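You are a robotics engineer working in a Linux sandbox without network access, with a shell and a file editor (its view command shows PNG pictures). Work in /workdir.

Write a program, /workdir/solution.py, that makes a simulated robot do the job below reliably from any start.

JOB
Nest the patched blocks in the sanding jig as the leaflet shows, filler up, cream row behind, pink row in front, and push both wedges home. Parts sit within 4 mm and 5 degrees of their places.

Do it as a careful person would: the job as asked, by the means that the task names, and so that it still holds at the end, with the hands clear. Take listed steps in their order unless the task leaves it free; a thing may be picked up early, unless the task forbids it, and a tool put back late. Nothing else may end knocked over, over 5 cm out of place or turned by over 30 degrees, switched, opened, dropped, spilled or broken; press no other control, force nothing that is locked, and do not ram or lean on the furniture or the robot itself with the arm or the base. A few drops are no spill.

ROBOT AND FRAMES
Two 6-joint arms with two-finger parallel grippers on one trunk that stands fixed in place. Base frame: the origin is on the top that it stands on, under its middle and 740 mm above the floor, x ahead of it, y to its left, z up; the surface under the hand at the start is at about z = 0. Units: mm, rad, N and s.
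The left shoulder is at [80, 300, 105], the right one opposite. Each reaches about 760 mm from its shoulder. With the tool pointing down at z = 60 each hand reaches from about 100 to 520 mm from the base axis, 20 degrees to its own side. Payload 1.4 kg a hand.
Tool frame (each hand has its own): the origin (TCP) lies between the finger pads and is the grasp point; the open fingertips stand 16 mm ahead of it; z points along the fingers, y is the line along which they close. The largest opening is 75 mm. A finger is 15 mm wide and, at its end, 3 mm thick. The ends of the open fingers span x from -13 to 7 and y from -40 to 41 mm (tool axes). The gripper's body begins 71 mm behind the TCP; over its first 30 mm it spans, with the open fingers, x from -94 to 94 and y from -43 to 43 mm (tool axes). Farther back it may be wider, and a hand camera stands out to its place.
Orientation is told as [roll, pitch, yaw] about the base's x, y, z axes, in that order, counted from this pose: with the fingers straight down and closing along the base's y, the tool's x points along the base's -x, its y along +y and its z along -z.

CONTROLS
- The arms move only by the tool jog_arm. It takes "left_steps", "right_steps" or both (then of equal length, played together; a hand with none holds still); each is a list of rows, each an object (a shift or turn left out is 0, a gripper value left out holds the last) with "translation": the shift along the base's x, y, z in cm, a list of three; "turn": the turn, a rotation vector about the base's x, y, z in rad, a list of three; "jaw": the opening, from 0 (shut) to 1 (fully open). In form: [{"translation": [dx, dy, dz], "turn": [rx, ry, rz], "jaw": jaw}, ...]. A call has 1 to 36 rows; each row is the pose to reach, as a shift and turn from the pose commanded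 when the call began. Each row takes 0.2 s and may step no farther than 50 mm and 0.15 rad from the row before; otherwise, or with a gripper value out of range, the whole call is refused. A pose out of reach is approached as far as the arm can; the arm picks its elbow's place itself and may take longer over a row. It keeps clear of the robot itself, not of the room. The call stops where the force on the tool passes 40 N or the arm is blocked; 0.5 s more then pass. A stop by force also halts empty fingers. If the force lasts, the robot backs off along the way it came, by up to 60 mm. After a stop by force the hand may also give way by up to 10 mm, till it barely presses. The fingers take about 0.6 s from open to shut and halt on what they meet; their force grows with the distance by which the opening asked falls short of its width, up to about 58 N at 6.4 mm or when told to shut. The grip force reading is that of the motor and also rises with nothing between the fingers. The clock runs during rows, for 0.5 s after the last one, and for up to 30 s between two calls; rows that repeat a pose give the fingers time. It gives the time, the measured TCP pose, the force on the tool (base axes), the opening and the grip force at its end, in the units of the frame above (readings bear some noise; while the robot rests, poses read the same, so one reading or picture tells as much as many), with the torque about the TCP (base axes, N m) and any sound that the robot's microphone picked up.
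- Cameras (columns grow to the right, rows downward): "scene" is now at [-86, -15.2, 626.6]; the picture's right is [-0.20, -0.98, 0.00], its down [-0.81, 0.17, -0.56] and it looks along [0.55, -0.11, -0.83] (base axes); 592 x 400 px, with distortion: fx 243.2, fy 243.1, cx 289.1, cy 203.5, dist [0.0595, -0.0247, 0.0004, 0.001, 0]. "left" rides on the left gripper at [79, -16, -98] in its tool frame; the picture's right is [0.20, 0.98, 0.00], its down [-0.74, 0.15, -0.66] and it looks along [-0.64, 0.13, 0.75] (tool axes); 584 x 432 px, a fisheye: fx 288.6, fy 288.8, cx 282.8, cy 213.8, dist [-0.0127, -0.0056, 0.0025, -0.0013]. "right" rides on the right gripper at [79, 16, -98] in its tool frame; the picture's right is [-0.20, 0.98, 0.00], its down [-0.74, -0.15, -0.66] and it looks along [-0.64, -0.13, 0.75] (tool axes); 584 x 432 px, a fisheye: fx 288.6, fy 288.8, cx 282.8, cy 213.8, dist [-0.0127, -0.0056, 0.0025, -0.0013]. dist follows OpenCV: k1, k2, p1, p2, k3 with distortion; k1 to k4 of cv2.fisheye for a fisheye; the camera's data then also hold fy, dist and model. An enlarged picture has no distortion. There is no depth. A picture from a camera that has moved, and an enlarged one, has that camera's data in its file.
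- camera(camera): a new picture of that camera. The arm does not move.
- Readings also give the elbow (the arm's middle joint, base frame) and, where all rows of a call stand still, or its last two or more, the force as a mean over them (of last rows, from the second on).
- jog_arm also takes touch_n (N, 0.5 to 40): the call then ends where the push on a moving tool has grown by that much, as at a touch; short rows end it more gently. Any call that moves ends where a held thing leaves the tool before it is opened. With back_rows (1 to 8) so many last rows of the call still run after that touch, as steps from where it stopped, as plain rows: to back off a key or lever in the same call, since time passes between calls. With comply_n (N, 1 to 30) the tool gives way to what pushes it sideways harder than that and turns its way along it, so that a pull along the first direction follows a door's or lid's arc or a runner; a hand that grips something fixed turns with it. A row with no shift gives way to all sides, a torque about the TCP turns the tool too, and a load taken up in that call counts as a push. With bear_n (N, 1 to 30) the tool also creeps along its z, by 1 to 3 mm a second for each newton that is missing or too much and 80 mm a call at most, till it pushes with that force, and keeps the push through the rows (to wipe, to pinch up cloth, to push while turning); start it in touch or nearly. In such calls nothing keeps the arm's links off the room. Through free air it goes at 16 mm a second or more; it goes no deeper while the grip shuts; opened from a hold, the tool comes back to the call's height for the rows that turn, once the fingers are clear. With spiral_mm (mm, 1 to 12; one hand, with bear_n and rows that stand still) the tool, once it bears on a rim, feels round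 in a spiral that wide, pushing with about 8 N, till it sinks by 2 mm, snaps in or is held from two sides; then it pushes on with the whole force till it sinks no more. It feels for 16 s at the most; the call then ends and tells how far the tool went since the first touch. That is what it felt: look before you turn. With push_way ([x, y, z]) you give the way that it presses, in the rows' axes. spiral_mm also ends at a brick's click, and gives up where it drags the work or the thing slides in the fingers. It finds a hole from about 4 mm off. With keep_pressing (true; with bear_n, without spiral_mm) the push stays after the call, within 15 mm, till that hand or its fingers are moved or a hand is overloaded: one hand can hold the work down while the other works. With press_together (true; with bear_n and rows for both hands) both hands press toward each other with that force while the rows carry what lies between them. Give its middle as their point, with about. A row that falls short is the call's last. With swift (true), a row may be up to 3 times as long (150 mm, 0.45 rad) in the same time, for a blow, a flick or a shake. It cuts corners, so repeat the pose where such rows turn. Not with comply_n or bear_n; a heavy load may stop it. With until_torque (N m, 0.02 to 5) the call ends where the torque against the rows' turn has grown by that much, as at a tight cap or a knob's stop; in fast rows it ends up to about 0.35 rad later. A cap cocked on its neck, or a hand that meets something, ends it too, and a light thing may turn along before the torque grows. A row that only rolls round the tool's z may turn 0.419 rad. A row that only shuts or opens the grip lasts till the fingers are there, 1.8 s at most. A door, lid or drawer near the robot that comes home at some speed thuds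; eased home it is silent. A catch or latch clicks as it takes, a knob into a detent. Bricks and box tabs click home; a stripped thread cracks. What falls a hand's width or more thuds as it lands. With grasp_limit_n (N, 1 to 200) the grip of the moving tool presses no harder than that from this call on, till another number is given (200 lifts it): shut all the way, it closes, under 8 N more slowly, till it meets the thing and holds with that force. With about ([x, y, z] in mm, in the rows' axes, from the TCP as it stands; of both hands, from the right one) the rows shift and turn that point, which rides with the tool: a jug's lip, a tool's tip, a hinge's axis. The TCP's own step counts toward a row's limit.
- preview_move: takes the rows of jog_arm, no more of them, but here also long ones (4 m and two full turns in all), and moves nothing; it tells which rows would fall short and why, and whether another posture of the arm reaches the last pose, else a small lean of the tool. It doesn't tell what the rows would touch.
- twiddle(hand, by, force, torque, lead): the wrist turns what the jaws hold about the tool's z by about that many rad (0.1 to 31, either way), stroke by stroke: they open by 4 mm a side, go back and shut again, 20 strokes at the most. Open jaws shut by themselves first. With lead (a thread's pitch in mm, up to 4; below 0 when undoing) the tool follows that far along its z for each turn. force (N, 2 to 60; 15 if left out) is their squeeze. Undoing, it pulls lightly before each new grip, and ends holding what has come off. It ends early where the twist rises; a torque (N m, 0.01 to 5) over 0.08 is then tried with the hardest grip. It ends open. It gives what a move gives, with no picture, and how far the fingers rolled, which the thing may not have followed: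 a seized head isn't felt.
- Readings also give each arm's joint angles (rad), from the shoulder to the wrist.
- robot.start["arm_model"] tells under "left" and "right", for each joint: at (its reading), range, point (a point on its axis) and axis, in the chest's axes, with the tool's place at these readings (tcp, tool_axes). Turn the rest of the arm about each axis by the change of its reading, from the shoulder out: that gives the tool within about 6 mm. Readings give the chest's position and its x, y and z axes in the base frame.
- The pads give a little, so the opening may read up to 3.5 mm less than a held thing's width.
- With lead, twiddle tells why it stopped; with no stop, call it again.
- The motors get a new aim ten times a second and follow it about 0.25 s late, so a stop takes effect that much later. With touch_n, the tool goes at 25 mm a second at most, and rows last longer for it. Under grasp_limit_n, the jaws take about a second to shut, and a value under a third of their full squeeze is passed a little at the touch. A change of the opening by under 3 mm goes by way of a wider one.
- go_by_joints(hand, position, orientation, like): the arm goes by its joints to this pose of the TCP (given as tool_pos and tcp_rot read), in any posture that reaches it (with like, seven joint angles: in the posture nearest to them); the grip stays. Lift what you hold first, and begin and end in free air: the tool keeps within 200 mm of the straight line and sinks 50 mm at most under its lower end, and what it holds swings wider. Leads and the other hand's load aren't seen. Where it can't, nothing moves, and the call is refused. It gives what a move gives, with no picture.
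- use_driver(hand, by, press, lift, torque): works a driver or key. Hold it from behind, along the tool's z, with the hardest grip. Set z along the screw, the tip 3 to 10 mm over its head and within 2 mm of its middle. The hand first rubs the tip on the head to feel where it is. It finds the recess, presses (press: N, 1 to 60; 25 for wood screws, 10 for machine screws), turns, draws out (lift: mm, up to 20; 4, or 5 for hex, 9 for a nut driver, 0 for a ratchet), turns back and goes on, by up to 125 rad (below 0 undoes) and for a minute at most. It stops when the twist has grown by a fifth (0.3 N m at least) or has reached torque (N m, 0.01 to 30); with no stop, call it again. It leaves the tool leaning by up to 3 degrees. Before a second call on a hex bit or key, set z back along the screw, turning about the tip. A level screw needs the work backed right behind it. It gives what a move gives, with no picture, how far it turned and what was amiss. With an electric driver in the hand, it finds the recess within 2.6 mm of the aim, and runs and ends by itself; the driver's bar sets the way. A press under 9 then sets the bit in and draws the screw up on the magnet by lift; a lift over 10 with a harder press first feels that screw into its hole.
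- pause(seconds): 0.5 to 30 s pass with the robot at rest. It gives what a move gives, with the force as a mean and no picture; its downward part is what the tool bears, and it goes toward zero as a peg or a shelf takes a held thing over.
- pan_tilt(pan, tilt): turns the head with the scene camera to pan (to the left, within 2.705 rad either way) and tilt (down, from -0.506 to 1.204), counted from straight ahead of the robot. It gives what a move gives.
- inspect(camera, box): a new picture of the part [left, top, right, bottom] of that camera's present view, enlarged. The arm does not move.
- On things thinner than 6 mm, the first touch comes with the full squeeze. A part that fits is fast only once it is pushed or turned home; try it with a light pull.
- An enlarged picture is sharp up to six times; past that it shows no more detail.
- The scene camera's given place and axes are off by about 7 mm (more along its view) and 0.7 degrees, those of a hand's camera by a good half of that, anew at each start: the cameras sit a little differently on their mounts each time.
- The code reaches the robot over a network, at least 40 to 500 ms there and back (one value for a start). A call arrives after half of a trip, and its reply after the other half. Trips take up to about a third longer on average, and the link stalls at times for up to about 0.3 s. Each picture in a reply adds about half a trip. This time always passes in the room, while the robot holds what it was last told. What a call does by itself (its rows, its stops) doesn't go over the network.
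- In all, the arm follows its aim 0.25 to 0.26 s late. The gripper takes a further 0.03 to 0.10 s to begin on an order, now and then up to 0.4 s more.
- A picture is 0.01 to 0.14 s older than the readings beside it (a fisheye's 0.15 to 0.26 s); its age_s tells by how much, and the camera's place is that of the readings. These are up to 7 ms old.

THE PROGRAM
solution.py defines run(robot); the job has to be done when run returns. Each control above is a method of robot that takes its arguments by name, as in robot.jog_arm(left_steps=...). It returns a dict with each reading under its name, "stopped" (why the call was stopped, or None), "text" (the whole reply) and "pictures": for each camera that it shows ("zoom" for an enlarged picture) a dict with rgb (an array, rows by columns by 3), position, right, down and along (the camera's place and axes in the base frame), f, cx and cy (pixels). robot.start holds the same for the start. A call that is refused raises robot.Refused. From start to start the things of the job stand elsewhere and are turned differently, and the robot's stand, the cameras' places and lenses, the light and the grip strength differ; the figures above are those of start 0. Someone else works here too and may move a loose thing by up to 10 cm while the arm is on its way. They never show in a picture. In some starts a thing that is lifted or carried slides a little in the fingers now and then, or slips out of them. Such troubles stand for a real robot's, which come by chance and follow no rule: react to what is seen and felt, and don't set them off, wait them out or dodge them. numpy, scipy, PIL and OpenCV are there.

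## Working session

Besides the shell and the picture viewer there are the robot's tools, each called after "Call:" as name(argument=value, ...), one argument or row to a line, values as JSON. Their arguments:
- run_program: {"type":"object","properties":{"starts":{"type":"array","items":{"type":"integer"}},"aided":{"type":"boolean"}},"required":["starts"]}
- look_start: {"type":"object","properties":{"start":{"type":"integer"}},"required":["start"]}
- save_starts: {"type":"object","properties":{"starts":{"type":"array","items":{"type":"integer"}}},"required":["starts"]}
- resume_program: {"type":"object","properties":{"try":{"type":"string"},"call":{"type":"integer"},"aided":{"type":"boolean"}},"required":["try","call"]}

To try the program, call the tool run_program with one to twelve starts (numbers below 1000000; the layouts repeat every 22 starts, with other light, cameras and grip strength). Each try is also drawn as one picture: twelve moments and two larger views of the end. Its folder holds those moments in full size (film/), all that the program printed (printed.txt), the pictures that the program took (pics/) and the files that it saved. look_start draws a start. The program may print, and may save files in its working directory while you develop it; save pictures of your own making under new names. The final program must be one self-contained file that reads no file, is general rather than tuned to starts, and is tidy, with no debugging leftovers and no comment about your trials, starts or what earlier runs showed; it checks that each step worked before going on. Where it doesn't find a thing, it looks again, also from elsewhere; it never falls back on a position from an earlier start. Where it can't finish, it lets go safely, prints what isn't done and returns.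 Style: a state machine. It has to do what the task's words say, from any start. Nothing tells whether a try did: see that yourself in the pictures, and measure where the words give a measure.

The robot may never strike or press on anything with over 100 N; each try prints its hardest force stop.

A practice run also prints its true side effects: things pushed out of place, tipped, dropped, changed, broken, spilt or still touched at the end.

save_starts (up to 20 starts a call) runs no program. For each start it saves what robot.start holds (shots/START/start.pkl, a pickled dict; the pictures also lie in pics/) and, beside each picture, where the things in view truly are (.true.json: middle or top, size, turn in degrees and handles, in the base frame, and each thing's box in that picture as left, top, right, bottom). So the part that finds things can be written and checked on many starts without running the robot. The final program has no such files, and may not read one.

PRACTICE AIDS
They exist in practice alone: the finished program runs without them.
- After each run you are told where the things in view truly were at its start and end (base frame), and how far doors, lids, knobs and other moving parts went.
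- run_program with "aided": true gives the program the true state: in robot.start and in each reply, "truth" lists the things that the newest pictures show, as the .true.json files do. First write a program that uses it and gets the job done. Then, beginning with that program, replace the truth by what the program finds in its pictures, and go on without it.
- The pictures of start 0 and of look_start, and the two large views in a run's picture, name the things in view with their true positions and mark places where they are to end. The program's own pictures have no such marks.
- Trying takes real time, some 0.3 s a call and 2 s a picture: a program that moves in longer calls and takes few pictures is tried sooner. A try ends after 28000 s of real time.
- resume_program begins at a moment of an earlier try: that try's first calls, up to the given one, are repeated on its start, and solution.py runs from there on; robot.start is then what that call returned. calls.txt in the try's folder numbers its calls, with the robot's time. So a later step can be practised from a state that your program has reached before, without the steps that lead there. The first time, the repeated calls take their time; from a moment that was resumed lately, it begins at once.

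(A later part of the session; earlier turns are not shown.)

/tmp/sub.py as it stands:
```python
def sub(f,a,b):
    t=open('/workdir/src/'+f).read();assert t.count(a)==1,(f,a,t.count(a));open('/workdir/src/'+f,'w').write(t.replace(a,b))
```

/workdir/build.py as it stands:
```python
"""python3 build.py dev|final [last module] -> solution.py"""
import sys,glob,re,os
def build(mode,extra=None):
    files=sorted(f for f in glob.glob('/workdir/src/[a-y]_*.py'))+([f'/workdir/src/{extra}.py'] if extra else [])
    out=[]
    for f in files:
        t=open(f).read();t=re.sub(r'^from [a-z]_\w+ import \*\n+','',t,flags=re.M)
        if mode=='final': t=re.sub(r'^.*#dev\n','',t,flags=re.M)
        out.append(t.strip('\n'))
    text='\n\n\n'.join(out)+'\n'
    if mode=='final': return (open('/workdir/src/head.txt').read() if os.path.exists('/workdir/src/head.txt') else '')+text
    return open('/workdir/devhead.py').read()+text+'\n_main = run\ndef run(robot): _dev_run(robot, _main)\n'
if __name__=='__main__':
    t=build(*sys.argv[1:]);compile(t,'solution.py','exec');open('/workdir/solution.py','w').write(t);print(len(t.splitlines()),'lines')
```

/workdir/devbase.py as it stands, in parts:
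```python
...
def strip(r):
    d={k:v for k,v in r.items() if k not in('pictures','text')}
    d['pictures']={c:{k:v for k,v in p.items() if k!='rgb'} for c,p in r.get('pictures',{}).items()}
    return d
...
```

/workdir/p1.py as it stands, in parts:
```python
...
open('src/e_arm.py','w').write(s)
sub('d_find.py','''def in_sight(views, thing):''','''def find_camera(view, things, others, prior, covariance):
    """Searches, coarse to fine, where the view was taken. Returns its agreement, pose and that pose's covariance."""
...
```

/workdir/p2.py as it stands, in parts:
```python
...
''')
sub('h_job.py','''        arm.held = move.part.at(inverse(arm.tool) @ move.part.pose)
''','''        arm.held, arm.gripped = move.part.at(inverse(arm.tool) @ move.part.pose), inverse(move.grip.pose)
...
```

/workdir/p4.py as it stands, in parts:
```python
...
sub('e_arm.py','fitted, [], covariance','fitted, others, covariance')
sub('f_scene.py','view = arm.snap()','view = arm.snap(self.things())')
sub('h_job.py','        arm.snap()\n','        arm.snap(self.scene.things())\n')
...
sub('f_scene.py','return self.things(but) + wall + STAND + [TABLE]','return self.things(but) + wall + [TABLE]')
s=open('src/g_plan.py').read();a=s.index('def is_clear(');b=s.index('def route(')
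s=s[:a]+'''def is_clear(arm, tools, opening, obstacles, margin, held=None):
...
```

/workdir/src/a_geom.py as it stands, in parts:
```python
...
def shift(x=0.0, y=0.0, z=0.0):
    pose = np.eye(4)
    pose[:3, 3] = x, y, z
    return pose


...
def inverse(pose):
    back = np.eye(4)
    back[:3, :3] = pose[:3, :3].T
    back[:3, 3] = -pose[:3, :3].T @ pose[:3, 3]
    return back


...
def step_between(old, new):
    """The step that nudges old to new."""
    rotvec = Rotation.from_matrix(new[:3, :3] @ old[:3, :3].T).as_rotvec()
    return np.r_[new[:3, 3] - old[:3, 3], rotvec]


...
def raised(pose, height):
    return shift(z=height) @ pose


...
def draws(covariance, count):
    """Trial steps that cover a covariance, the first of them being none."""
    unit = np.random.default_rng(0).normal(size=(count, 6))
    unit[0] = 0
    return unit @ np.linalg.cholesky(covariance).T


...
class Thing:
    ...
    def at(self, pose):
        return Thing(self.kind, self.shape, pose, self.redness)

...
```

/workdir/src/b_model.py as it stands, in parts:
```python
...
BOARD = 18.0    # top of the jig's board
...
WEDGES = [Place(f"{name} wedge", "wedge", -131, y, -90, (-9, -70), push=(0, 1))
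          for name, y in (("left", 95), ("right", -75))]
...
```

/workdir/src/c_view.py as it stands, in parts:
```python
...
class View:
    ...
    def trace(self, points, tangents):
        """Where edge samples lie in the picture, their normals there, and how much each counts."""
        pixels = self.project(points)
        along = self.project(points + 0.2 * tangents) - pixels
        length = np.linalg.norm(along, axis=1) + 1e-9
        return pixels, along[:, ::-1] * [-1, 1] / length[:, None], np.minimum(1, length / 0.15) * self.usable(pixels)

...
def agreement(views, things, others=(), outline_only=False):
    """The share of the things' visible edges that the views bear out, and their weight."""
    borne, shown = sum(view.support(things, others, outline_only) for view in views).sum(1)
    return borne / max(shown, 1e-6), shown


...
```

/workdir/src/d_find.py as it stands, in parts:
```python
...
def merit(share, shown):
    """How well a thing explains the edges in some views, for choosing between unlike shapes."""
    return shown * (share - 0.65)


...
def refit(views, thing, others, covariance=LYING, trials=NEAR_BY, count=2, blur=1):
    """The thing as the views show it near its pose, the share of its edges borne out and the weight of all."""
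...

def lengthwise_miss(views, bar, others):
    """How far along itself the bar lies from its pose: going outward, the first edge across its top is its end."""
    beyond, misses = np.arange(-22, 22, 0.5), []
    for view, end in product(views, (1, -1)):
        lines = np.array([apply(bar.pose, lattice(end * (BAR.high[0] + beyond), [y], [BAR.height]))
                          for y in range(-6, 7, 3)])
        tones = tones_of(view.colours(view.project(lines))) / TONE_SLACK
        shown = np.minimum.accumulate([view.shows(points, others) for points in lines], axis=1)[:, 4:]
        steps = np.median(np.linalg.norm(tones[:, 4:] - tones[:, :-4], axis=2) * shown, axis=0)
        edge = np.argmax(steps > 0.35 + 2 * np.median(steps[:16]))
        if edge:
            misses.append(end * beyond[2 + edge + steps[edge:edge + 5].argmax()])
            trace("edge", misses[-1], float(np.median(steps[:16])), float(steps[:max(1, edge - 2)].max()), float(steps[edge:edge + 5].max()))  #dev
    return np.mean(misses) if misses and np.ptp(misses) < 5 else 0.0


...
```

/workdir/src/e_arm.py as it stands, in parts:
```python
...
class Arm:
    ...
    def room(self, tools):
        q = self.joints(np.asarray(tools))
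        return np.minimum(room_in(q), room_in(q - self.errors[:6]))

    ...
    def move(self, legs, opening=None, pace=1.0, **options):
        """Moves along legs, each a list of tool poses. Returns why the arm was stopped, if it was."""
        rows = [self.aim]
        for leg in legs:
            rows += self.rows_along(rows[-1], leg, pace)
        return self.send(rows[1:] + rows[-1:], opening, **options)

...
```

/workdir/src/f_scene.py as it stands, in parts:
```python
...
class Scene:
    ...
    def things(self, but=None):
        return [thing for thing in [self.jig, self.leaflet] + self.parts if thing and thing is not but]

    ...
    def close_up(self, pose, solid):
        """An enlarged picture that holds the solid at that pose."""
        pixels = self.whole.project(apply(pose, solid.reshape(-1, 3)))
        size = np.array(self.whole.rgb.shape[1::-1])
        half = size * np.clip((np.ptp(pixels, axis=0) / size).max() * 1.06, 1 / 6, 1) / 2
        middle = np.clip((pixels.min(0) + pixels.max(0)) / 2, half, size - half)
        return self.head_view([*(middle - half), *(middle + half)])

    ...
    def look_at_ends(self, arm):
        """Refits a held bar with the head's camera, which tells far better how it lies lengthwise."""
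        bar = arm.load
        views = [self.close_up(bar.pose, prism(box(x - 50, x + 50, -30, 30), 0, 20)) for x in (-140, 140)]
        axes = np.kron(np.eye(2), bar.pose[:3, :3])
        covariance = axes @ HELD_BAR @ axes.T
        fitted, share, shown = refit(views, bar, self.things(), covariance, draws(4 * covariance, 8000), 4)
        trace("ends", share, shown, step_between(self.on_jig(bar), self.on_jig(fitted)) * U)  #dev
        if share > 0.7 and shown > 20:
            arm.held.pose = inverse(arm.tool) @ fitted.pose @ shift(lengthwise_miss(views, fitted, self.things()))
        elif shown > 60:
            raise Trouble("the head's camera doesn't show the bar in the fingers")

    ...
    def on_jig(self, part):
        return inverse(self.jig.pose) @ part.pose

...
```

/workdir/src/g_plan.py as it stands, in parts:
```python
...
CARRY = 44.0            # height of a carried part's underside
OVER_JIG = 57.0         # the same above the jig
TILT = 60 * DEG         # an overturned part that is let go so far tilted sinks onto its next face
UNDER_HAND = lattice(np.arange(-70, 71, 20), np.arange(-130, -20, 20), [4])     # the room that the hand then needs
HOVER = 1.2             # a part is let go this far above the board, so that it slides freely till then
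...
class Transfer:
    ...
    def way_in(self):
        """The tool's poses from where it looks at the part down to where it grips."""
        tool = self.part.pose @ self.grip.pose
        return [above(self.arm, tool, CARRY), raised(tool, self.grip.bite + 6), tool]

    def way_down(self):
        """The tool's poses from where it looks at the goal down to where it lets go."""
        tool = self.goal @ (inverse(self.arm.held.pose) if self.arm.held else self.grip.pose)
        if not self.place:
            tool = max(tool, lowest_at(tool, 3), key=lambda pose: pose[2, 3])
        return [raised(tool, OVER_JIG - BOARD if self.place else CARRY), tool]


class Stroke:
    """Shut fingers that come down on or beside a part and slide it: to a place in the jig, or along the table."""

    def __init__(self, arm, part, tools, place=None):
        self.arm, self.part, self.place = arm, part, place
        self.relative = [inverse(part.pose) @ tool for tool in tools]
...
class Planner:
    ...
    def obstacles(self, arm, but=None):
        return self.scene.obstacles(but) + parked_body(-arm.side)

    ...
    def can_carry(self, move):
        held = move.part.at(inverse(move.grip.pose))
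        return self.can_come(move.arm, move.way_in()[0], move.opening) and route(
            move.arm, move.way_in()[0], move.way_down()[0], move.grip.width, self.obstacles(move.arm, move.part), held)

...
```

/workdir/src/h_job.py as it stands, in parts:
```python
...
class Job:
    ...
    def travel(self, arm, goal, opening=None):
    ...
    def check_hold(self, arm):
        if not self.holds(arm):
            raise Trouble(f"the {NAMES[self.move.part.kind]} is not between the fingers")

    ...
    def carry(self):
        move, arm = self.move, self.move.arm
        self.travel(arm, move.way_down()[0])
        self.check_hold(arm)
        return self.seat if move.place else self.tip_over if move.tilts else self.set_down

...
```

```bash
cd /workdir && cat src/e_arm.py && cat t_mc.py && cat t_len2.py | head -50
```

```text
from d_find import *


# ---------------------------------------------------------------- the arms

class Trouble(Exception):
    """A step did not come out as planned."""


ROW_MM, ROW_RAD, ROW_BEND, ROWS = 45.0, 0.13, 0.3, 36     # a row's most shift, turn and bend of the elbow
FREE_LAG = np.array([3, 3, 5, DEG, DEG, DEG])   # a free hand rests nearer than this to its commanded pose

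# What makes the true tool pose differ from the read one, as means and spreads: joint offsets,
# give under the hand's weight, the base against the scene, the tool against the wrist.
ERROR_MEAN = np.r_[np.zeros(6), -0.004, -0.001, -0.009, -0.02, np.zeros(12)]
ERROR_SPREAD = np.r_[0.01, 0.01, 0.008, 0.02, 0.035, 0.03, 0.002, 0.003, 0.004, 0.004,
                     9, 9, 2, 0.3 * DEG, DEG, DEG, 1, 1, 2, 0.3 * DEG, 0.3 * DEG, DEG]
FIRST_DOUBT = np.diag(ERROR_SPREAD ** 2)
PLAY = spread(0.9, 0.6, 0.2, 0.2)

# How a part slides between the pads, about them and in the tool's axes: a little, and at the most.
PADS = np.array([0, 0, TIP - 4])
SLIDE = {shape: np.diag(np.square([mm, 0.5, mm, 0.7 * DEG, 1.2 * mm * DEG, 0.7 * DEG]))
         for shape, mm in ((BLOCK, 5), (WEDGE, 5), (BAR, 1.5))}
SLIDES = lattice(np.arange(-16, 17, 2), [0], np.arange(-16, 17, 2), [0], np.arange(-24, 25, 2) * DEG, [0])


def error_slopes(side, reading):
    """How each of those errors nudges the tool."""
    q = joints_for(side, reading)
    frames = arm_frames(side, np.where(np.isnan(q), [0, 1.2, CRANK, 0.5, np.pi / 2, 0], q))
    point, axes = reading[:3, 3], reading[:3, :3]
    hinges = [frame[:3, k] * sign for frame, k, sign in zip(frames, (2, 1, 1, 1, 0, 2), (-side, 1, 1, 1, side, side))]
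    joints = np.array([np.r_[np.cross(hinge, point - frame[:3, 3]), hinge] for hinge, frame in zip(hinges, frames)]).T
    load = (lever(axes @ [-25, 0, -95]) @ joints)[2, 1:5] / [300, 300, 100, 100]
    return np.hstack([joints, joints[:, 1:5] * load, lever(point - arm_base(side)), np.kron(np.eye(2), axes)])


class Rig:
    """The robot's calls; every reply brings both arms up to date."""

    def __init__(self, robot):
        self.robot = robot
        self.arms = [Arm(self, name, robot.start) for name in SIDES]

    def call(self, control, **arguments):
        try:
            reply = getattr(self.robot, control)(**arguments)
        except self.robot.Refused as refusal:
            raise Trouble(f"{control} was refused: {refusal}") from refusal
        if "left_tool_pos" in reply:
            for arm in self.arms:
                arm.note(reply)
        return reply

    def view(self, camera, box=None):
        if box is None:
            return View(self.call("camera", camera=camera)["pictures"][camera])
        return View(self.call("inspect", camera=camera, box=[int(edge) for edge in box])["pictures"]["zoom"])

    def other(self, arm):
        return self.arms[arm is self.arms[0]]

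    def bodies(self):
        return [thing for arm in self.arms for thing in arm.body()]


class Arm:
    """One arm. Its poses are true ones, as far as its camera has shown how its readings err."""

    def __init__(self, rig, name, start):
        self.rig, self.name, self.side = rig, name, SIDES[name]
        self.note(start)
        self.aim = self.reading
        self.mount = None
        self.errors, self.doubt = ERROR_MEAN, FIRST_DOUBT
        self.local_error = np.zeros(6)
        self.held = None    # the part between the fingers, posed in the tool's frame
        self.gripped = None     # that pose as the grip was planned
        self.askew = False  # whether the camera has failed to show that part
        self.barred = []    # tool poses at which the robot would not go on
        self.shunned = []   # tool poses at which a step failed

    def note(self, reply):
        self.reading = shift(*reply[self.name + "_tool_pos"])
        self.reading[:3, :3] = Rotation.from_euler("xyz", reply[self.name + "_tcp_rot"]).as_matrix() @ DOWN[:3, :3]
        self.opening = reply[self.name + "_opening"]

    def error_at(self, reading):
        return error_slopes(self.side, reading) @ self.errors + self.local_error

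    @property
    def tool(self):
        return nudged(self.reading, self.error_at(self.reading))

    @property
    def load(self):
        """The held part, where it is now."""
        return self.held.at(self.tool @ self.held.pose)

    def lead(self, most):
        """How far the command is ahead of the soft arm, cut to so many mm."""
        return at_most(self.aim[:3, 3] - self.reading[:3, 3], most)

    def reading_for(self, tool):
        reading = tool
        for _ in range(3):
            reading = nudged(tool, -self.error_at(reading))
        return reading

    def on_stand(self, tools):
        """One or many tool poses in the frame of the robot's stand, which differs a little from the scene's."""
        base = shift(*arm_base(self.side))
        return base @ inverse(nudged(base, self.errors[10:16])) @ tools @ inverse(nudged(np.eye(4), self.errors[16:]))

    def joints(self, tools):
        return joints_for(self.side, self.on_stand(tools))

    def room(self, tools):
        q = self.joints(np.asarray(tools))
        return np.minimum(room_in(q), room_in(q - self.errors[:6]))

    def body(self):
        return hand_of(self.tool, self.opening) + links_of(self.side, joints_for(self.side, self.reading))

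    # ------------------------------------------------------------ moving

    def rows_along(self, start, path, pace):
        """Readings one row apart along the path, setting off and arriving gently."""
        poses = [start] + [self.reading_for(tool) for tool in path]
        steps = [step_between(a, b) for a, b in zip(poses, poses[1:])]
        bends = np.abs(np.diff(np.nan_to_num(joints_for(self.side, poses)[:, 2], nan=CRANK)))
        lengths = [max(np.linalg.norm(step[:3]) / ROW_MM, np.linalg.norm(step[3:]) / ROW_RAD, bend / ROW_BEND) / pace
                   + 1e-6 for step, bend in zip(steps, bends)]
        marks = np.r_[0, np.cumsum(lengths)]
        count = int(marks[-1] + 1.5) + (2 if marks[-1] > 1 else 0)
        speeds = np.minimum(1, np.minimum(np.arange(count) + 1, np.arange(count, 0, -1) - 0.3) / 2.5)
        rows = []
        for mark in np.cumsum(speeds) / speeds.sum() * marks[-1]:
            k = min(np.searchsorted(marks, mark) - 1, len(steps) - 1)
            rows.append(nudged(poses[k], steps[k] * (mark - marks[k]) / lengths[k]))
        return rows

    def send(self, rows, opening=None, **options):
        """Plays rows of readings. Returns why the arm was stopped, if it was."""
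        while rows:
            now, rows = rows[:ROWS], rows[ROWS:]
            steps = [step_between(self.aim, row) for row in now]
            jaw = {} if opening is None else {"jaw": float(np.clip(opening / WIDEST, 0, 1))}
            steps = [{"translation": (step[:3] / 10).tolist(), "turn": step[3:].tolist(), **jaw} for step in steps]
            reply = self.rig.call("jog_arm", **{self.name + "_steps": steps}, **options)
            trace("send", self.name, len(now), opening, options, reply["stopped"] and reply["stopped"][:60], step_between(now[-1], self.reading) * U, reply[self.name + "_wrist_force"], self.opening)  #dev
            if "out of reach" in reply["text"]:
                self.aim = self.reading
                self.barred.append(self.tool)
                raise Trouble(f"the {self.name} arm doesn't reach")
            if reply["stopped"]:
                self.aim = self.aim_after(reply["stopped"], [self.aim] + now)
                return reply["stopped"]
            self.aim = now[-1]
        return None

    def aim_after(self, stop, rows):
        """The commanded pose after a stop: the reading, put on the line of the row if that is told and near."""
        told = re.search(r"row (\d+).*row's line", stop)
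        if not told:
            return self.reading
        start, end = rows[int(told[1]) - 1], rows[int(told[1])]
        way, ahead = (end - start)[:3, 3], (end - self.reading)[:3, 3]
        aside = ahead - way * (ahead @ way) / (way @ way + 1e-9)
        return shift(*aside) @ self.reading if way @ way > 1e-4 and np.linalg.norm(aside) < 4.5 else self.reading

    def move(self, legs, opening=None, pace=1.0, **options):
        """Moves along legs, each a list of tool poses. Returns why the arm was stopped, if it was."""
        rows = [self.aim]
        for leg in legs:
            rows += self.rows_along(rows[-1], leg, pace)
        return self.send(rows[1:] + rows[-1:], opening, **options)

    def go(self, legs, opening=None, pace=1.0, **options):
        """A move that should meet nothing."""
        stopped = self.move(legs, opening, pace, **options)
        if stopped:
            raise Trouble(f"the {self.name} arm was stopped: {stopped}")
        lag = step_between(self.aim, self.reading)
        if "touch_n" not in options:
            self.aim = nudged(self.aim, lag - np.clip(lag, -FREE_LAG, FREE_LAG))
        if np.linalg.norm(lag[:3]) > 14:
            raise Trouble(f"the {self.name} arm is held back")

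    def set_jaw(self, opening, **options):
        return self.send([self.aim] * 3, opening, **options)

    def relax(self, opening):
        """Opens the fingers, and takes back a sideways lead that would make the freed hand jump."""
        return self.send([shift(*(self.lead(2) - self.lead(30))[:2]) @ self.aim] * 3, opening)

    # ------------------------------------------------------------ the hand's camera

    def find_mount(self):
        """Finds how the camera really sits from where it shows the fingers. Ends with them open."""
        views, fingers = [], []
        for opening in (30, WIDEST):
            self.set_jaw(opening)
            views.append(self.rig.view(self.name))
            fingers.append(fingers_of(np.eye(4), self.opening))
        views[0].pose = told = inverse(self.reading) @ views[-1].told
        trials = np.pad(lattice(*[np.arange(-12, 12.1, 1.5)] * 3), ((0, 0), (0, 3)))
        fits = []
        for step in best_steps(views[0], fingers[0], [], np.zeros(3), trials, 3, outline_only=True):
            views[0].pose = nudged(told, -step)
            fit_camera(views, fingers, [], spread(4, 4, 0.3, 0.3), prior=told, outline_only=True)
            shares = [agreement([view], own, outline_only=True)[0] for view, own in zip(views, fingers)]
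            fits.append((np.mean(shares), views[0].pose))
        share, self.mount = max(fits, key=lambda fit: fit[0])
        trace("mount", self.name, share, step_between(told, self.mount) * U)  #dev
        return share > 0.5

    def snap(self, things):
        """A picture from the hand's camera, without the hand and what it holds, whose pose is brought up to date."""
        view = self.rig.view(self.name)
        view.pose = self.mount
        view.mask_out(hand_of(np.eye(4), self.opening)[:3], 4)
        if self.held:
            self.fit_held(view, [thing.at(inverse(self.tool) @ thing.pose) for thing in things])
            view.mask_out([self.held], 4)
        view.pose = self.tool @ self.mount
        return view

    def fit_held(self, view, others):
        """Refits the held part, starting from a pose that is square between the pads."""
        slid = step_between(self.gripped, self.held.pose) * [1, 0, 1, 0, 1, 0]
        square = self.held.at(nudged(self.gripped, slid))
        to_part = lever(square.pose[:3, 3] - PADS)
        covariance = to_part @ SLIDE[square.shape.upright] @ to_part.T
        fitted, share, _ = refit([view], square, others, covariance, SLIDES @ to_part.T, 10, 2)
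        fitted, share, _ = refit([view], fitted, others, covariance, SLIDES @ to_part.T / 2.5, 5)
        trace("held", share, step_between(self.held.pose, fitted.pose) * U, step_between(self.gripped, fitted.pose) * U)  #dev
        self.askew = share < 0.6
        if self.askew:
            raise Trouble(f"the {self.name} hand's camera doesn't show the part in the fingers")
        if fitted.shape is BAR:     # its ends are out of this camera's sight, so it keeps its place lengthwise
            fitted.pose = fitted.pose @ shift((inverse(fitted.pose) @ self.held.pose)[0, 3])
        self.held.pose = fitted.pose

    def locate(self, view, things, others, least):
        """Poses the hand's view among the things, and learns from it. Returns whether enough of them shows and fits.

        Where they don't fit, it doubts all that it has learnt and searches more widely.
        """
        slopes = error_slopes(self.side, self.reading)
        tool = nudged(self.reading, slopes @ self.errors)
        prior = tool @ self.mount
        to_camera = lever(prior[:3, 3] - tool[:3, 3])

        def fit(doubt):
            expected = slopes @ doubt @ slopes.T + PLAY
            return *find_camera(view, things, others, prior, to_camera @ expected @ to_camera.T), doubt, expected

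        best = fit(self.doubt)
        if best[0] < 0.7 and best[1] > 120:
            wide = fit(FIRST_DOUBT)
            best = wide if wide[0] > max(0.8, best[0] + 0.2) else best
        share, shown, view.pose, left, doubt, expected = best
        found = step_between(tool, view.pose @ inverse(self.mount))
        trace("locate", self.name, share, shown, found * U, "exp", np.sqrt(np.diag(expected))[:3], "left", np.sqrt(np.diag(left)) * U)  #dev
        if share < 0.5 or shown < least:
            view.pose = self.tool @ self.mount
            return False
        to_tool = np.linalg.inv(to_camera)
        gain = doubt @ slopes.T @ np.linalg.inv(expected) * (share > 0.75)
        self.errors = self.errors + gain @ found
        self.doubt = doubt - gain @ (expected - to_tool @ left @ to_tool.T / 2) @ gain.T
        self.local_error = found - slopes @ gain @ found
        return True
"""t_mc.py layout:seed ... : dry planning with noise"""
from dv import *
os.makedirs('mc',exist_ok=True)
def dump(sc,name): pickle.dump(dict(jig=sc.jig.pose,leaflet=sc.leaflet.pose,parts=[(p.kind,p.pose) for p in sc.parts],errors=[a.errors for a in sc.rig.arms]),open(f'lay/{name}.pkl','wb'))
def jiggle(job,part,pose,sample,gap):
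    for _ in range(60):
        p=sample(pose)
        if job.planner.gaps(part,p,np.vstack([part.shape.foot,part.shape.inside[::5]]),10)>gap and job.planner.distance(part.at(p))<max(700,job.planner.distance(part.at(pose))+3): return p
    return pose
for arg in sys.argv[1:]:
    n,seed=arg.split(':');rng=np.random.default_rng(int(seed)*100+hash(int(n) if n.isdigit() else 0)%100)
    job=layout(n);sc=job.scene;devhead._ECHO.clear()
    for a in job.rig.arms: a.errors=ERROR_MEAN+ERROR_SPREAD*rng.normal(size=22)*0.6
    out=[];t0=time.time();cur={a:parked_tool(a.side) for a in job.rig.arms};worst=0;when=rng.integers(0,rng.choice([4,20]));bad=False
    for it in range(95):
        t1=time.time();place=(job.places_left()+[None])[0]
        try: s=job.choose()
        except Trouble as e:
            p=[p for p in sc.spare() if p.kind==place.kind];out.append('!!%s%s'%(place.kind,[xyw(sc.on_jig(q)).round().tolist() for q in p]));bad=True;dump(sc,f'mc_{n}_{seed}');break
        worst=max(worst,time.time()-t1)
        if s==job.review:
            bad=bool(job.places_left())
            if bad: dump(sc,f'mc_{n}_{seed}')
            break
        m=job.move;a=m.arm
        if it==when and sc.is_loose(m.part):
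            def far(p):
                t=rng.uniform(0,7);r=rng.uniform(40,100);return shift(r*np.cos(t),r*np.sin(t))@p@turn(z=rng.uniform(-.5,.5))
            m.part.pose=jiggle(job,m.part,m.part.pose,far,5);out.append('MOVED');continue
        if s==job.push:
            out.append('push'+a.name[0]);m.part.pose=sc.jig.pose@place.pose;job.pushed.add(place);continue
        if s==job.slide:
            T=m.tools();d=T[2][:3,3]-T[1][:3,3];R=lambda p:np.linalg.norm(p[:3,3]-arm_base(a.side))
            out.append('%s%s(%d>%d)'%(m.top[0].lower()+'-',m.part.kind[0],R(m.part.pose),R(m.expected)))
            m.part.pose=jiggle(job,m.part,m.expected,lambda p:shift(*rng.normal(size=2)*4)@p@turn(z=rng.normal()*(.3 if m.part.kind=='wedge' else .1)),0.5);continue
        ok=route(a,cur[a],m.way_in()[0],max(50,m.opening),job.planner.obstacles(a))
        cur={b:parked_tool(b.side) for b in job.rig.arms};cur[a]=above(a,m.goal@m.grip.pose,38)
        out.append(('' if m.place else 'S')+m.part.kind[0]+a.name[0].upper()+('' if ok else '!route')+('' if m.opening>m.grip.width+12 else '~%d'%(m.opening-m.grip.width)))
        m.part.pose=shift(*rng.normal(size=2))@m.goal if not m.place or m.place.push else sc.jig.pose@m.place.pose
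    print(arg,'BAD' if bad else 'ok',len(out),round(time.time()-t0),round(worst),' '.join(out) if bad or os.environ.get('V') else '',flush=True)
from dv import *
devhead._ECHO.clear()
def cases():
    for f in sorted(glob.glob('ends/022*.pkl')):
        for d in pickle.load(open(f,'rb')):
            views=[]
            for k in (0,1):
                p=dict(d['files'][k]);p['rgb']=np.array(Image.open(p['file']).convert('RGB'))
                v=View(p);v.pose=d['poses'][k];v.masked=np.unpackbits(d['masks'][k])[:v.masked.size].reshape(v.masked.shape);views.append(v)
            others=[Thing(k,{**SHAPES,'jig':JIG,'leaflet':LEAFLET}[k],p) for k,p in d['others']]
            yield f[9:-4]+':'+str(d['call']),views,Thing('bar',BAR,d['fit']),others,d
if __name__=='__main__':
    ims=[]
    for n,views,bar,others,d in cases():
        if n in sys.argv[1:]:
            for v in views:
                im=draw(v,[bar],others,k=2,gamma=1);e=max((1,-1),key=lambda e:-np.abs(v.project(apply(bar.pose,[e*140,0,10]))-[296,200]).sum())
                c=np.clip(v.project(apply(bar.pose,[e*171,0,10])).astype(int)*2,200,[984,600]);im=im[c[1]-150:c[1]+150,c[0]-200:c[0]+200].copy()
                cv2.putText(im,n,(2,16),0,.6,(255,255,0),2);ims.append(im)
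    mont(ims,4)
```

```bash
cd /workdir && python3 - <<'E'
from sub import sub
sub('d_find.py','''def lengthwise_miss(views''','''def far_slide(views, bar, others):
    """How far along itself the bar has to be slid to fit the views clearly better, if at all."""
    slides = np.arange(-120, 121, 5)
    merits = [merit(*agreement(views, [bar.at(bar.pose @ shift(x))], others)) for x in slides]
    return slides[np.argmax(merits - np.abs(slides) / 20 + 3 * (slides == 0))]


def lengthwise_miss(views''')
sub('f_scene.py','''        bar = arm.load
        views = [self.close_up(bar.pose''','''        bar, others = arm.load, self.things()
        views = [self.close_up(bar.pose''')
sub('f_scene.py','''        fitted, share, shown = refit(views, bar, self.things(), covariance, draws(4 * covariance, 8000), 4)
        trace("ends", share, shown, step_between(self.on_jig(bar), self.on_jig(fitted)) * U)  #dev
        if share > 0.7 and shown > 20:
            arm.held.pose = inverse(arm.tool) @ fitted.pose @ shift(lengthwise_miss(views, fitted, self.things()))
''','''        search = covariance, draws(4 * covariance, 8000), 4
        fitted, share, shown = refit(views, bar, others, *search)
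        if slide := far_slide(views, fitted, others):
            fitted, share, shown = refit(views, fitted.at(fitted.pose @ shift(slide)), others, *search)
        trace("ends", share, shown, slide, step_between(self.on_jig(bar), self.on_jig(fitted)) * U)  #dev
        if share > 0.7 and shown > 20:
            arm.held.pose = inverse(arm.tool) @ fitted.pose @ shift(lengthwise_miss(views, fitted, others))
''')
sub('g_plan.py','''OVER_JIG = 57.0         # the same above the jig
''','''OVER_JIG = 57.0         # the same above the jig
DROOPS = (30, 20, 10)   # a wedge comes so much higher, as far as the arm reaches, in case its tip sinks on the way
''')
sub('g_plan.py','''        return [raised(tool, OVER_JIG - BOARD if self.place else CARRY), tool]
''','''        return [raised(tool, OVER_JIG - BOARD if self.place else CARRY), tool]

    def arrival(self):
        """The tool's pose at the end of the carry."""
        hover = self.way_down()[0]
        higher = (raised(hover, droop) for droop in DROOPS if self.place in WEDGES)
        return next((tool for tool in higher if self.arm.room(tool) > 0.06), hover)
''')
sub('g_plan.py','''            move.arm, move.way_in()[0], move.way_down()[0], move.grip.width, self.obstacles(move.arm, move.part), held)''','''            move.arm, move.way_in()[0], move.arrival(), move.grip.width, self.obstacles(move.arm, move.part), held)''')
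sub('h_job.py','''        self.travel(arm, move.way_down()[0])
        self.check_hold(arm)
        return self.seat if''','''        self.travel(arm, move.arrival())
        self.check_hold(arm)
        return self.seat if''')
E
python3 build.py dev; sed 's/^        ok=route(a,cur\[a\]/        if m.place in WEDGES: out.append("[%d %s]"%(round(m.arrival()[2,3]-m.way_down()[0][2,3]),polar(a.side,m.arrival()).round(2)[1:].tolist()))\n&/' t_mc.py > t_mc2.py
(V=1 python3 t_mc2.py $(for i in $(seq 0 10); do echo $i:1; done) > mc/a.txt &  V=1 python3 t_mc2.py $(for i in $(seq 11 21); do echo $i:1; done) > mc/b.txt; wait); cat mc/a.txt mc/b.txt | python3 -c "
import sys,re
for l in sys.stdin: print(' '.join(l.split()[:5]), l[l.find('push'):].strip())"
```

```text
2549 lines
0:1 ok 24 10 5 pushr [20 [369.16, 107.38, 0.84, 0.0, 0.09]] wR pushr SwL [30 [284.21, 117.0, 1.3, 0.0, -0.0]] wR pushr
1:1 ok 27 10 2 pushr SwL [30 [453.16, 117.98, -0.66, 0.0, -0.26]] wL pushr [30 [284.97, 117.78, -1.82, 0.0, -0.17]] wR pushr
2:1 ok 24 7 2 pushl [30 [297.71, 117.45, 1.99, 0.0, -0.09]] wL pushl [30 [380.02, 117.45, 0.76, 0.0, -0.09]] wR pushr
3:1 ok 24 9 2 pushl [30 [439.41, 117.78, 0.64, 0.0, -0.17]] wR pushl SwL MOVED [30 [320.61, 117.45, 0.96, 0.0, -0.09]] wR pushr
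4:1 ok 23 10 2 pushr [30 [270.36, 117.78, 1.4, 0.0, -0.17]] wR pushr SwL [30 [291.55, 117.0, -1.15, -0.0, 0.0]] wR pushr
5:1 ok 23 8 1 pushr [30 [318.93, 118.05, 1.14, -0.0, -0.35]] wR pushr SwL [30 [290.82, 117.0, 1.68, -0.0, 0.0]] wR pushr
6:1 ok 27 9 1 pushr [30 [355.31, 117.78, 0.85, 0.0, -0.17]] wR pushr s-w(506>407) SwL [30 [275.0, 117.0, 1.33, 0.0, 0.0]] wR pushr
7:1 ok 24 13 8 pushr [30 [222.71, 117.78, 1.53, 0.0, -0.17]] wR pushr s-w(559>459) [30 [271.33, 117.0, -0.96, -0.0, 0.0]] wR pushr
8:1 ok 22 4 0 pushl [30 [309.37, 117.45, -1.06, -0.0, -0.09]] wL pushl [30 [382.14, 117.98, 0.78, 0.0, -0.26]] wR pushr
9:1 ok 22 6 1 pushl [30 [369.23, 117.78, -0.94, 0.0, -0.17]] wL pushl [30 [341.37, 117.63, -2.1, 0.0, 0.17]] wR pushr
10:1 ok 25 16 8 pushr [20 [477.37, 107.98, -0.59, -0.0, -0.26]] wL pushr [30 [265.07, 117.78, -1.7, -0.0, -0.17]] wR pushr
11:1 ok 23 10 6 pushl [30 [278.66, 117.98, 1.77, 0.0, -0.26]] wL pushl [30 [463.98, 117.98, 0.63, 0.0, -0.26]] wR pushl
12:1 ok 22 4 0 pushl [30 [361.17, 117.45, -0.82, 0.0, -0.09]] wL pushl [30 [319.81, 117.0, 0.97, 0.0, 0.0]] wR pushr
13:1 ok 24 6 1 pushr SwL [30 [340.54, 117.0, 1.11, 0.0, 0.0]] wR pushr [30 [305.47, 117.99, -1.53, -0.0, -0.44]] wR pushr
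14:1 ok 23 5 1 pushl [30 [272.38, 117.98, 1.84, -0.0, -0.26]] wL pushl s-w(553>453) [20 [450.95, 107.78, 0.65, 0.0, -0.17]] wR pushl
15:1 ok 38 25 3 pushl [30 [373.42, 117.38, -1.94, -0.0, 0.09]] wL pushl SwR [30 [394.81, 117.45, -0.2, 0.0, -0.09]] wR pushl
16:1 ok 43 35 2 pushl [10 [560.9, 97.81, -0.12, 0.0, -0.52]] wR pushl [30 [397.27, 117.45, -0.17, 0.0, -0.09]] wR pushl
17:1 ok 25 8 1 pushl s-w(502>402) [30 [381.42, 117.45, -0.87, 0.0, -0.09]] wL pushl s-w(513>491) [30 [358.31, 117.38, 1.04, -0.0, 0.09]] wR pushr
18:1 ok 23 5 1 pushr [30 [377.72, 117.0, 0.85, 0.0, 0.0]] wR pushr SwL [30 [295.33, 117.0, -1.85, 0.0, 0.0]] wR pushr
19:1 ok 39 26 2 pushr [30 [565.37, 117.49, 0.1, 0.0, -0.61]] wL pushr [20 [481.18, 107.98, -0.87, 0.0, -0.26]] wR pushr
20:1 ok 23 6 1 pushr [10 [499.35, 98.05, -0.58, -0.0, -0.35]] wL pushr [30 [281.5, 117.78, 1.56, 0.0, -0.17]] wR pushr
21:1 ok 25 8 1 pushl MOVED s-w(503>479) [20 [453.06, 107.78, 0.73, 0.0, -0.17]] wR pushl s-w(552>452) SwL [30 [345.39, 117.45, 1.06, 0.0, -0.09]] wR pushr
```

Call:
run_program(
  starts=[226,230,232],
)

```text
start 226: the program ran to its end; ended at 747 s after 364 calls; force stops 0; side effects: none; picture: runs/027_start226/film.png
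truly, at the start (base frame, mm): patched cream block middle [173.0, 227.0, 16.0], turned -76.0 degrees; patched cream block middle [169.0, -379.0, 16.0], turned 71.0 degrees; patched cream block middle [350.0, 349.0, 16.0], turned -123.0 degrees; patched cream block middle [344.0, -285.0, 16.0], turned -101.0 degrees; patched cream block middle [413.0, 243.0, 16.0], turned 86.0 degrees; patched cream block middle [484.0, -443.0, 16.0], turned -103.0 degrees; patched pink block middle [251.0, -367.0, 16.0], turned -106.0 degrees; patched pink block middle [256.0, 388.0, 16.0], turned 65.0 degrees; patched pink block middle [368.0, -445.0, 16.0], turned 38.0 degrees; patched pink block middle [244.0, 230.0, 16.0], turned 103.0 degrees; patched pink block middle [460.0, -276.0, 16.0], turned 73.0 degrees; patched pink block middle [441.0, 398.0, 16.0], turned -81.0 degrees; clamp bar middle [181.0, -60.0, 10.0], turned -99.0 degrees; clamp bar middle [266.0, -72.0, 10.0], turned -95.0 degrees; red wedge middle [572.0, 238.0, 12.0], turned -103.0 degrees; red wedge middle [594.0, -378.0, 12.0], turned 156.0 degrees
truly, at the end (base frame, mm): patched cream block middle [462.0, 36.0, 34.0], turned -90.0 degrees; patched cream block middle [462.0, -165.0, 34.0], turned -90.0 degrees; patched cream block middle [462.0, -15.0, 34.0], turned 90.0 degrees; patched cream block middle [462.0, -66.0, 34.0], turned -90.0 degrees; patched cream block middle [462.0, 85.0, 34.0], turned 90.0 degrees; patched cream block middle [462.0, -116.0, 34.0], turned 90.0 degrees; patched pink block middle [406.0, -67.0, 34.0], turned -90.0 degrees; patched pink block middle [406.0, 36.0, 34.0], turned -90.0 degrees; patched pink block middle [406.0, -165.0, 34.0], turned -90.0 degrees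; patched pink block middle [406.0, -13.0, 34.0], turned 90.0 degrees; patched pink block middle [406.0, -116.0, 34.0], turned 90.0 degrees; patched pink block middle [406.0, 85.0, 34.0], turned 90.0 degrees; clamp bar middle [378.0, -39.0, 28.0], turned -90.0 degrees; clamp bar middle [434.0, -41.0, 28.0], turned -90.0 degrees; red wedge middle [349.0, -112.0, 30.0], turned -90.0 degrees; red wedge middle [349.0, 57.0, 30.0], turned -90.0 degrees
done: all parts sit in their places
calls 365 real 1072 cpu 50

start 230: the program ran to its end; ended at 821 s after 419 calls; force stops 0; side effects: none; picture: runs/027_start230/film.png
truly, at the start (base frame, mm): patched cream block middle [230.0, 176.0, 16.0], turned -46.0 degrees; patched cream block middle [149.0, -488.0, 16.0], turned 84.0 degrees; patched cream block middle [362.0, 332.0, 16.0], turned -110.0 degrees; patched cream block middle [319.0, -326.0, 16.0], turned 75.0 degrees; patched cream block middle [419.0, 184.0, 16.0], turned 111.0 degrees; patched cream block middle [429.0, -491.0, 16.0], turned -79.0 degrees; patched pink block middle [209.0, -345.0, 16.0], turned -35.0 degrees; patched pink block middle [210.0, 301.0, 16.0], turned 150.0 degrees; patched pink block middle [286.0, -456.0, 16.0], turned -60.0 degrees; patched pink block middle [337.0, 157.0, 16.0], turned 96.0 degrees; patched pink block middle [399.0, -331.0, 16.0], turned 81.0 degrees; patched pink block middle [502.0, 341.0, 16.0], turned -109.0 degrees; clamp bar middle [92.0, -11.0, 10.0], turned 94.0 degrees; clamp bar middle [208.0, -116.0, 10.0], turned -73.0 degrees; red wedge middle [532.0, 192.0, 12.0], turned -106.0 degrees; red wedge middle [534.0, -368.0, 12.0], turned -71.0 degrees
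truly, at the end (base frame, mm): patched cream block middle [462.0, -15.0, 34.0], turned -90.0 degrees; patched cream block middle [462.0, -165.0, 34.0], turned 90.0 degrees; patched cream block middle [462.0, 35.0, 34.0], turned 90.0 degrees; patched cream block middle [462.0, -116.0, 34.0], turned -90.0 degrees; patched cream block middle [462.0, -65.0, 34.0], turned 90.0 degrees; patched cream block middle [462.0, -214.0, 34.0], turned -90.0 degrees; patched pink block middle [406.0, -114.0, 34.0], turned -90.0 degrees; patched pink block middle [406.0, -65.0, 34.0], turned 90.0 degrees; patched pink block middle [406.0, -214.0, 34.0], turned -90.0 degrees; patched pink block middle [406.0, -165.0, 34.0], turned 90.0 degrees; patched pink block middle [406.0, -14.0, 34.0], turned -90.0 degrees; patched pink block middle [406.0, 35.0, 34.0], turned 90.0 degrees; clamp bar middle [434.0, -89.0, 28.0], turned 90.0 degrees; clamp bar middle [378.0, -90.0, 28.0], turned -90.0 degrees; red wedge middle [349.0, -162.0, 30.0], turned -90.0 degrees; red wedge middle [349.0, 8.0, 30.0], turned -90.0 degrees
trouble: the right arm doesn't reach
done: all parts sit in their places
calls 420 real 1220 cpu 62

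start 232: the program ran to its end; ended at 655 s after 346 calls; force stops 0; side effects: none; picture: runs/027_start232/film.png
truly, at the start (base frame, mm): patched cream block middle [210.0, 316.0, 16.0], turned -65.0 degrees; patched cream block middle [222.0, -354.0, 16.0], turned 55.0 degrees; patched cream block middle [360.0, 502.0, 16.0], turned -91.0 degrees; patched cream block middle [355.0, -224.0, 16.0], turned -73.0 degrees; patched cream block middle [409.0, 313.0, 16.0], turned 94.0 degrees; patched cream block middle [441.0, -375.0, 16.0], turned -89.0 degrees; patched pink block middle [201.0, -234.0, 16.0], turned -102.0 degrees; patched pink block middle [197.0, 466.0, 16.0], turned 96.0 degrees; patched pink block middle [331.0, -359.0, 16.0], turned -66.0 degrees; patched pink block middle [344.0, 310.0, 16.0], turned 88.0 degrees; patched pink block middle [429.0, -205.0, 16.0], turned 106.0 degrees; patched pink block middle [497.0, 458.0, 16.0], turned -46.0 degrees; clamp bar middle [198.0, 77.0, 10.0], turned -90.0 degrees; clamp bar middle [260.0, 24.0, 10.0], turned -98.0 degrees; red wedge middle [516.0, 334.0, 12.0], turned -90.0 degrees; red wedge middle [507.0, -187.0, 12.0], turned -80.0 degrees
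truly, at the end (base frame, mm): patched cream block middle [462.0, 184.0, 34.0], turned 90.0 degrees; patched cream block middle [462.0, -65.0, 34.0], turned -90.0 degrees; patched cream block middle [462.0, 83.0, 34.0], turned 90.0 degrees; patched cream block middle [462.0, 33.0, 34.0], turned -90.0 degrees; patched cream block middle [462.0, 135.0, 34.0], turned -90.0 degrees; patched cream block middle [462.0, -16.0, 34.0], turned 90.0 degrees; patched pink block middle [406.0, 34.0, 34.0], turned -90.0 degrees; patched pink block middle [406.0, 185.0, 34.0], turned 90.0 degrees; patched pink block middle [406.0, -16.0, 34.0], turned 90.0 degrees; patched pink block middle [406.0, 87.0, 34.0], turned 90.0 degrees; patched pink block middle [406.0, -65.0, 34.0], turned -90.0 degrees; patched pink block middle [406.0, 136.0, 34.0], turned -90.0 degrees; clamp bar middle [378.0, 61.0, 28.0], turned -90.0 degrees; clamp bar middle [434.0, 60.0, 28.0], turned -90.0 degrees; red wedge middle [349.0, 158.0, 30.0], turned -90.0 degrees; red wedge middle [349.0, -13.0, 30.0], turned -90.0 degrees
trouble: the right arm was stopped: stopped in row 8 (right hand): the held thing left the tool; the commanded pose is now the measured one
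done: all parts sit in their places
calls 347 real 964 cpu 49
```

```bash
cd /workdir && for s in 226 230 232; do echo == $s; grep -E "^ ?[0-9. ]*(ends|TROUBLE)|PLAN (.*bar|.*wedge)" runs/027_start$s/trace.txt | cut -c1-170; done; head -3 runs/027_start226/trace.txt
```

```text
== 226
[31] PLAN middle bar approach right bar [-214.33  -31.35   84.93] [-47.5  -0.   90. ] 36 [  0.81 294.7   24.78   0.67   0.    -0.17] [  0.59 443.96  42.78   0.99   0.    
[256] PLAN front bar approach right bar [-299.29  -20.07   80.81] [-113.    0.   90.] 36 [  1.09 254.76  24.45   0.32   0.    -0.09] [  0.68 391.62  42.45   0.89   0.    
[275] PLAN front bar push right bar [-112.21    0.92   89.46] [  0.72 376.21  41.45   0.86   0.    -0.09] [  0.69 388.62  41.45   0.89   0.    -0.09] [-112.21    0.92   8
[285] PLAN left wedge approach right wedge [ 113.44 -337.59  156.22] [-140.   25.  -90.] 54 [ -0.14 493.87  30.98  -0.27   0.    -0.26] [  0.69 358.67  48.98   0.89   0. 
[303] PLAN left wedge push right wedge [-140.26   24.61  -90.4 ] [  0.65 353.18  41.45  -0.64  -0.    -0.09] [  0.8  403.65  41.45  -0.8   -0.    -0.09] [-140.26   24.61 
[309] PLAN None Side left wedge [  92.66  277.69 -102.55] [ -0.16 538.99  28.26   1.59  -0.17  -0.  ] [ -0.15 434.18  28.26   1.58  -0.17  -0.  ] [  -4.95  299.42 -102.55
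[323] PLAN None approach left wedge [ -5.69 295.6  -95.97] [-280.   70.  180.] 54 [ -0.24 417.59  26.     1.71   0.     0.  ] [ -1.25 296.5   26.     1.25  -0.     0.  ]
[337] PLAN right wedge approach right wedge [-282.25   68.3   178.74] [-140. -145.  -90.] 54 [  1.29 330.61  30.    -1.31  -0.    -0.  ] [  0.22 284.31  48.     1.36   0.
[355] PLAN right wedge push right wedge [-140.13 -145.05  -90.04] [  0.15 286.58  41.    -0.15  -0.     0.  ] [  0.4  307.13  41.    -0.4   -0.     0.  ] [-140.13 -145.05
== 230
[32] PLAN middle bar approach right bar [-387.91   79.53   94.22] [-47.5  -0.   90. ] 36 [  1.46 275.91  24.98   0.19  -0.    -0.26] [  0.49 420.64  42.98   1.09   0.    
[46] PLAN middle bar approach right bar [-387.88   79.44   94.22] [-47.5  -0.   90. ] 36 [  1.43 240.64  25.05   0.22  -0.    -0.35] [  0.41 405.27  43.05   1.17   0.    
[302] PLAN front bar approach right bar [-272.32  -25.93  106.57] [-113.   -0.   90.] 36 [  0.86 226.44  24.45   1.01  -0.    -0.09] [  0.58 364.89  42.45   1.     0.    
[321] PLAN front bar push right bar [-114.36    0.76   89.85] [  0.61 346.85  41.     0.97   0.     0.  ] [  0.58 362.09  41.     0.99   0.     0.  ] [-114.36    0.76   8
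[331] PLAN left wedge approach right wedge [  53.78 -277.59  -71.38] [-140.   25.  -90.] 54 [ -0.23 501.57  30.63   2.13   0.     0.17] [  0.58 334.69  48.63   0.99   0. 
[352] PLAN left wedge push right wedge [-140.9    24.86  -90.29] [  0.52 329.11  41.    -0.52  -0.     0.  ] [  0.7 372.7  41.   -0.7  -0.    0. ] [-140.9    24.86  -90.2
[358] PLAN None Side left wedge [  51.76  281.59 -106.18] [ -0.26 510.94  21.26   1.59  -0.17  -0.  ] [ -0.26 405.95  21.26   1.59  -0.17  -0.  ] [ -44.28  309.45 -106.18
[375] PLAN None approach left wedge [ -47.59  305.51 -100.75] [-245.  105.  -90.] 54 [ -0.35 385.61  26.45  -1.4   -0.    -0.09] [ -1.09 376.75  26.45  -0.47  -0.    -0.0
[390] PLAN right wedge approach right wedge [-245.83  106.6   -90.04] [-140. -145.  -90.] 54 [  0.99 314.92  30.     0.59  -0.    -0.  ] [  0.04 280.72  48.     1.53   0.
[410] PLAN right wedge push right wedge [-140.6  -145.74  -90.15] [ -0.02 286.13  41.     0.03  -0.     0.  ] [  0.24 294.21  41.    -0.24  -0.     0.  ] [-140.6  -145.74
== 232
[31] PLAN middle bar approach left bar [-220.09  -35.89   81.75] [-47.5   0.   90. ] 36 [ -0.98 327.73  24.78  -0.72   0.    -0.17] [ -0.59 424.62  42.78  -0.97  -0.    -
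[266] PLAN front bar approach left bar [-282.23   16.92   89.67] [-113.    0.   90.] 36 [ -1.08 251.24  24.45  -0.49   0.    -0.09] [ -0.69 372.89  42.45  -0.87  -0.    -
[285] PLAN front bar push left bar [-113.26   -0.18   89.8 ] [ -0.73 356.98  41.45  -0.83  -0.    -0.09] [ -0.7  369.95  41.45  -0.87  -0.    -0.09] [-113.26   -0.18   89
[294] PLAN left wedge approach left wedge [ 36.21 274.01 -89.8 ] [-140.   25.  -90.] 54 [ -0.01 435.27  30.45  -1.55   0.    -0.09] [ -0.77 364.38  48.45  -0.79  -0.    -
[312] PLAN left wedge push left wedge [-138.68   25.99  -91.01] [ -0.8  382.3   41.45   0.81  -0.    -0.09] [ -0.65 332.01  41.45   0.65  -0.    -0.09] [-138.68   25.99  
[318] PLAN right wedge approach right wedge [  27.06 -247.    -79.78] [-140. -145.  -90.] 54 [  0.16 443.33  30.     1.59   0.    -0.  ] [  0.58 313.12  48.     1.     0.
[337] PLAN right wedge push right wedge [-140.03 -148.01  -90.08] [  0.51 307.31  41.    -0.51  -0.     0.  ] [  0.71 352.46  41.    -0.7   -0.     0.  ] [-140.03 -148.01
[0] STATE calibrate
[1] send left 3 30 {} None [ 0.  -0.2  0.   0.   0.   0. ] [0.9, -0.6, -0.3] 30.50
[3] send left 3 75.00 {} None [ 0.  -0.2  0.   0.   0.   0. ] [0.1, -0.5, 0.5] 75.00
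```

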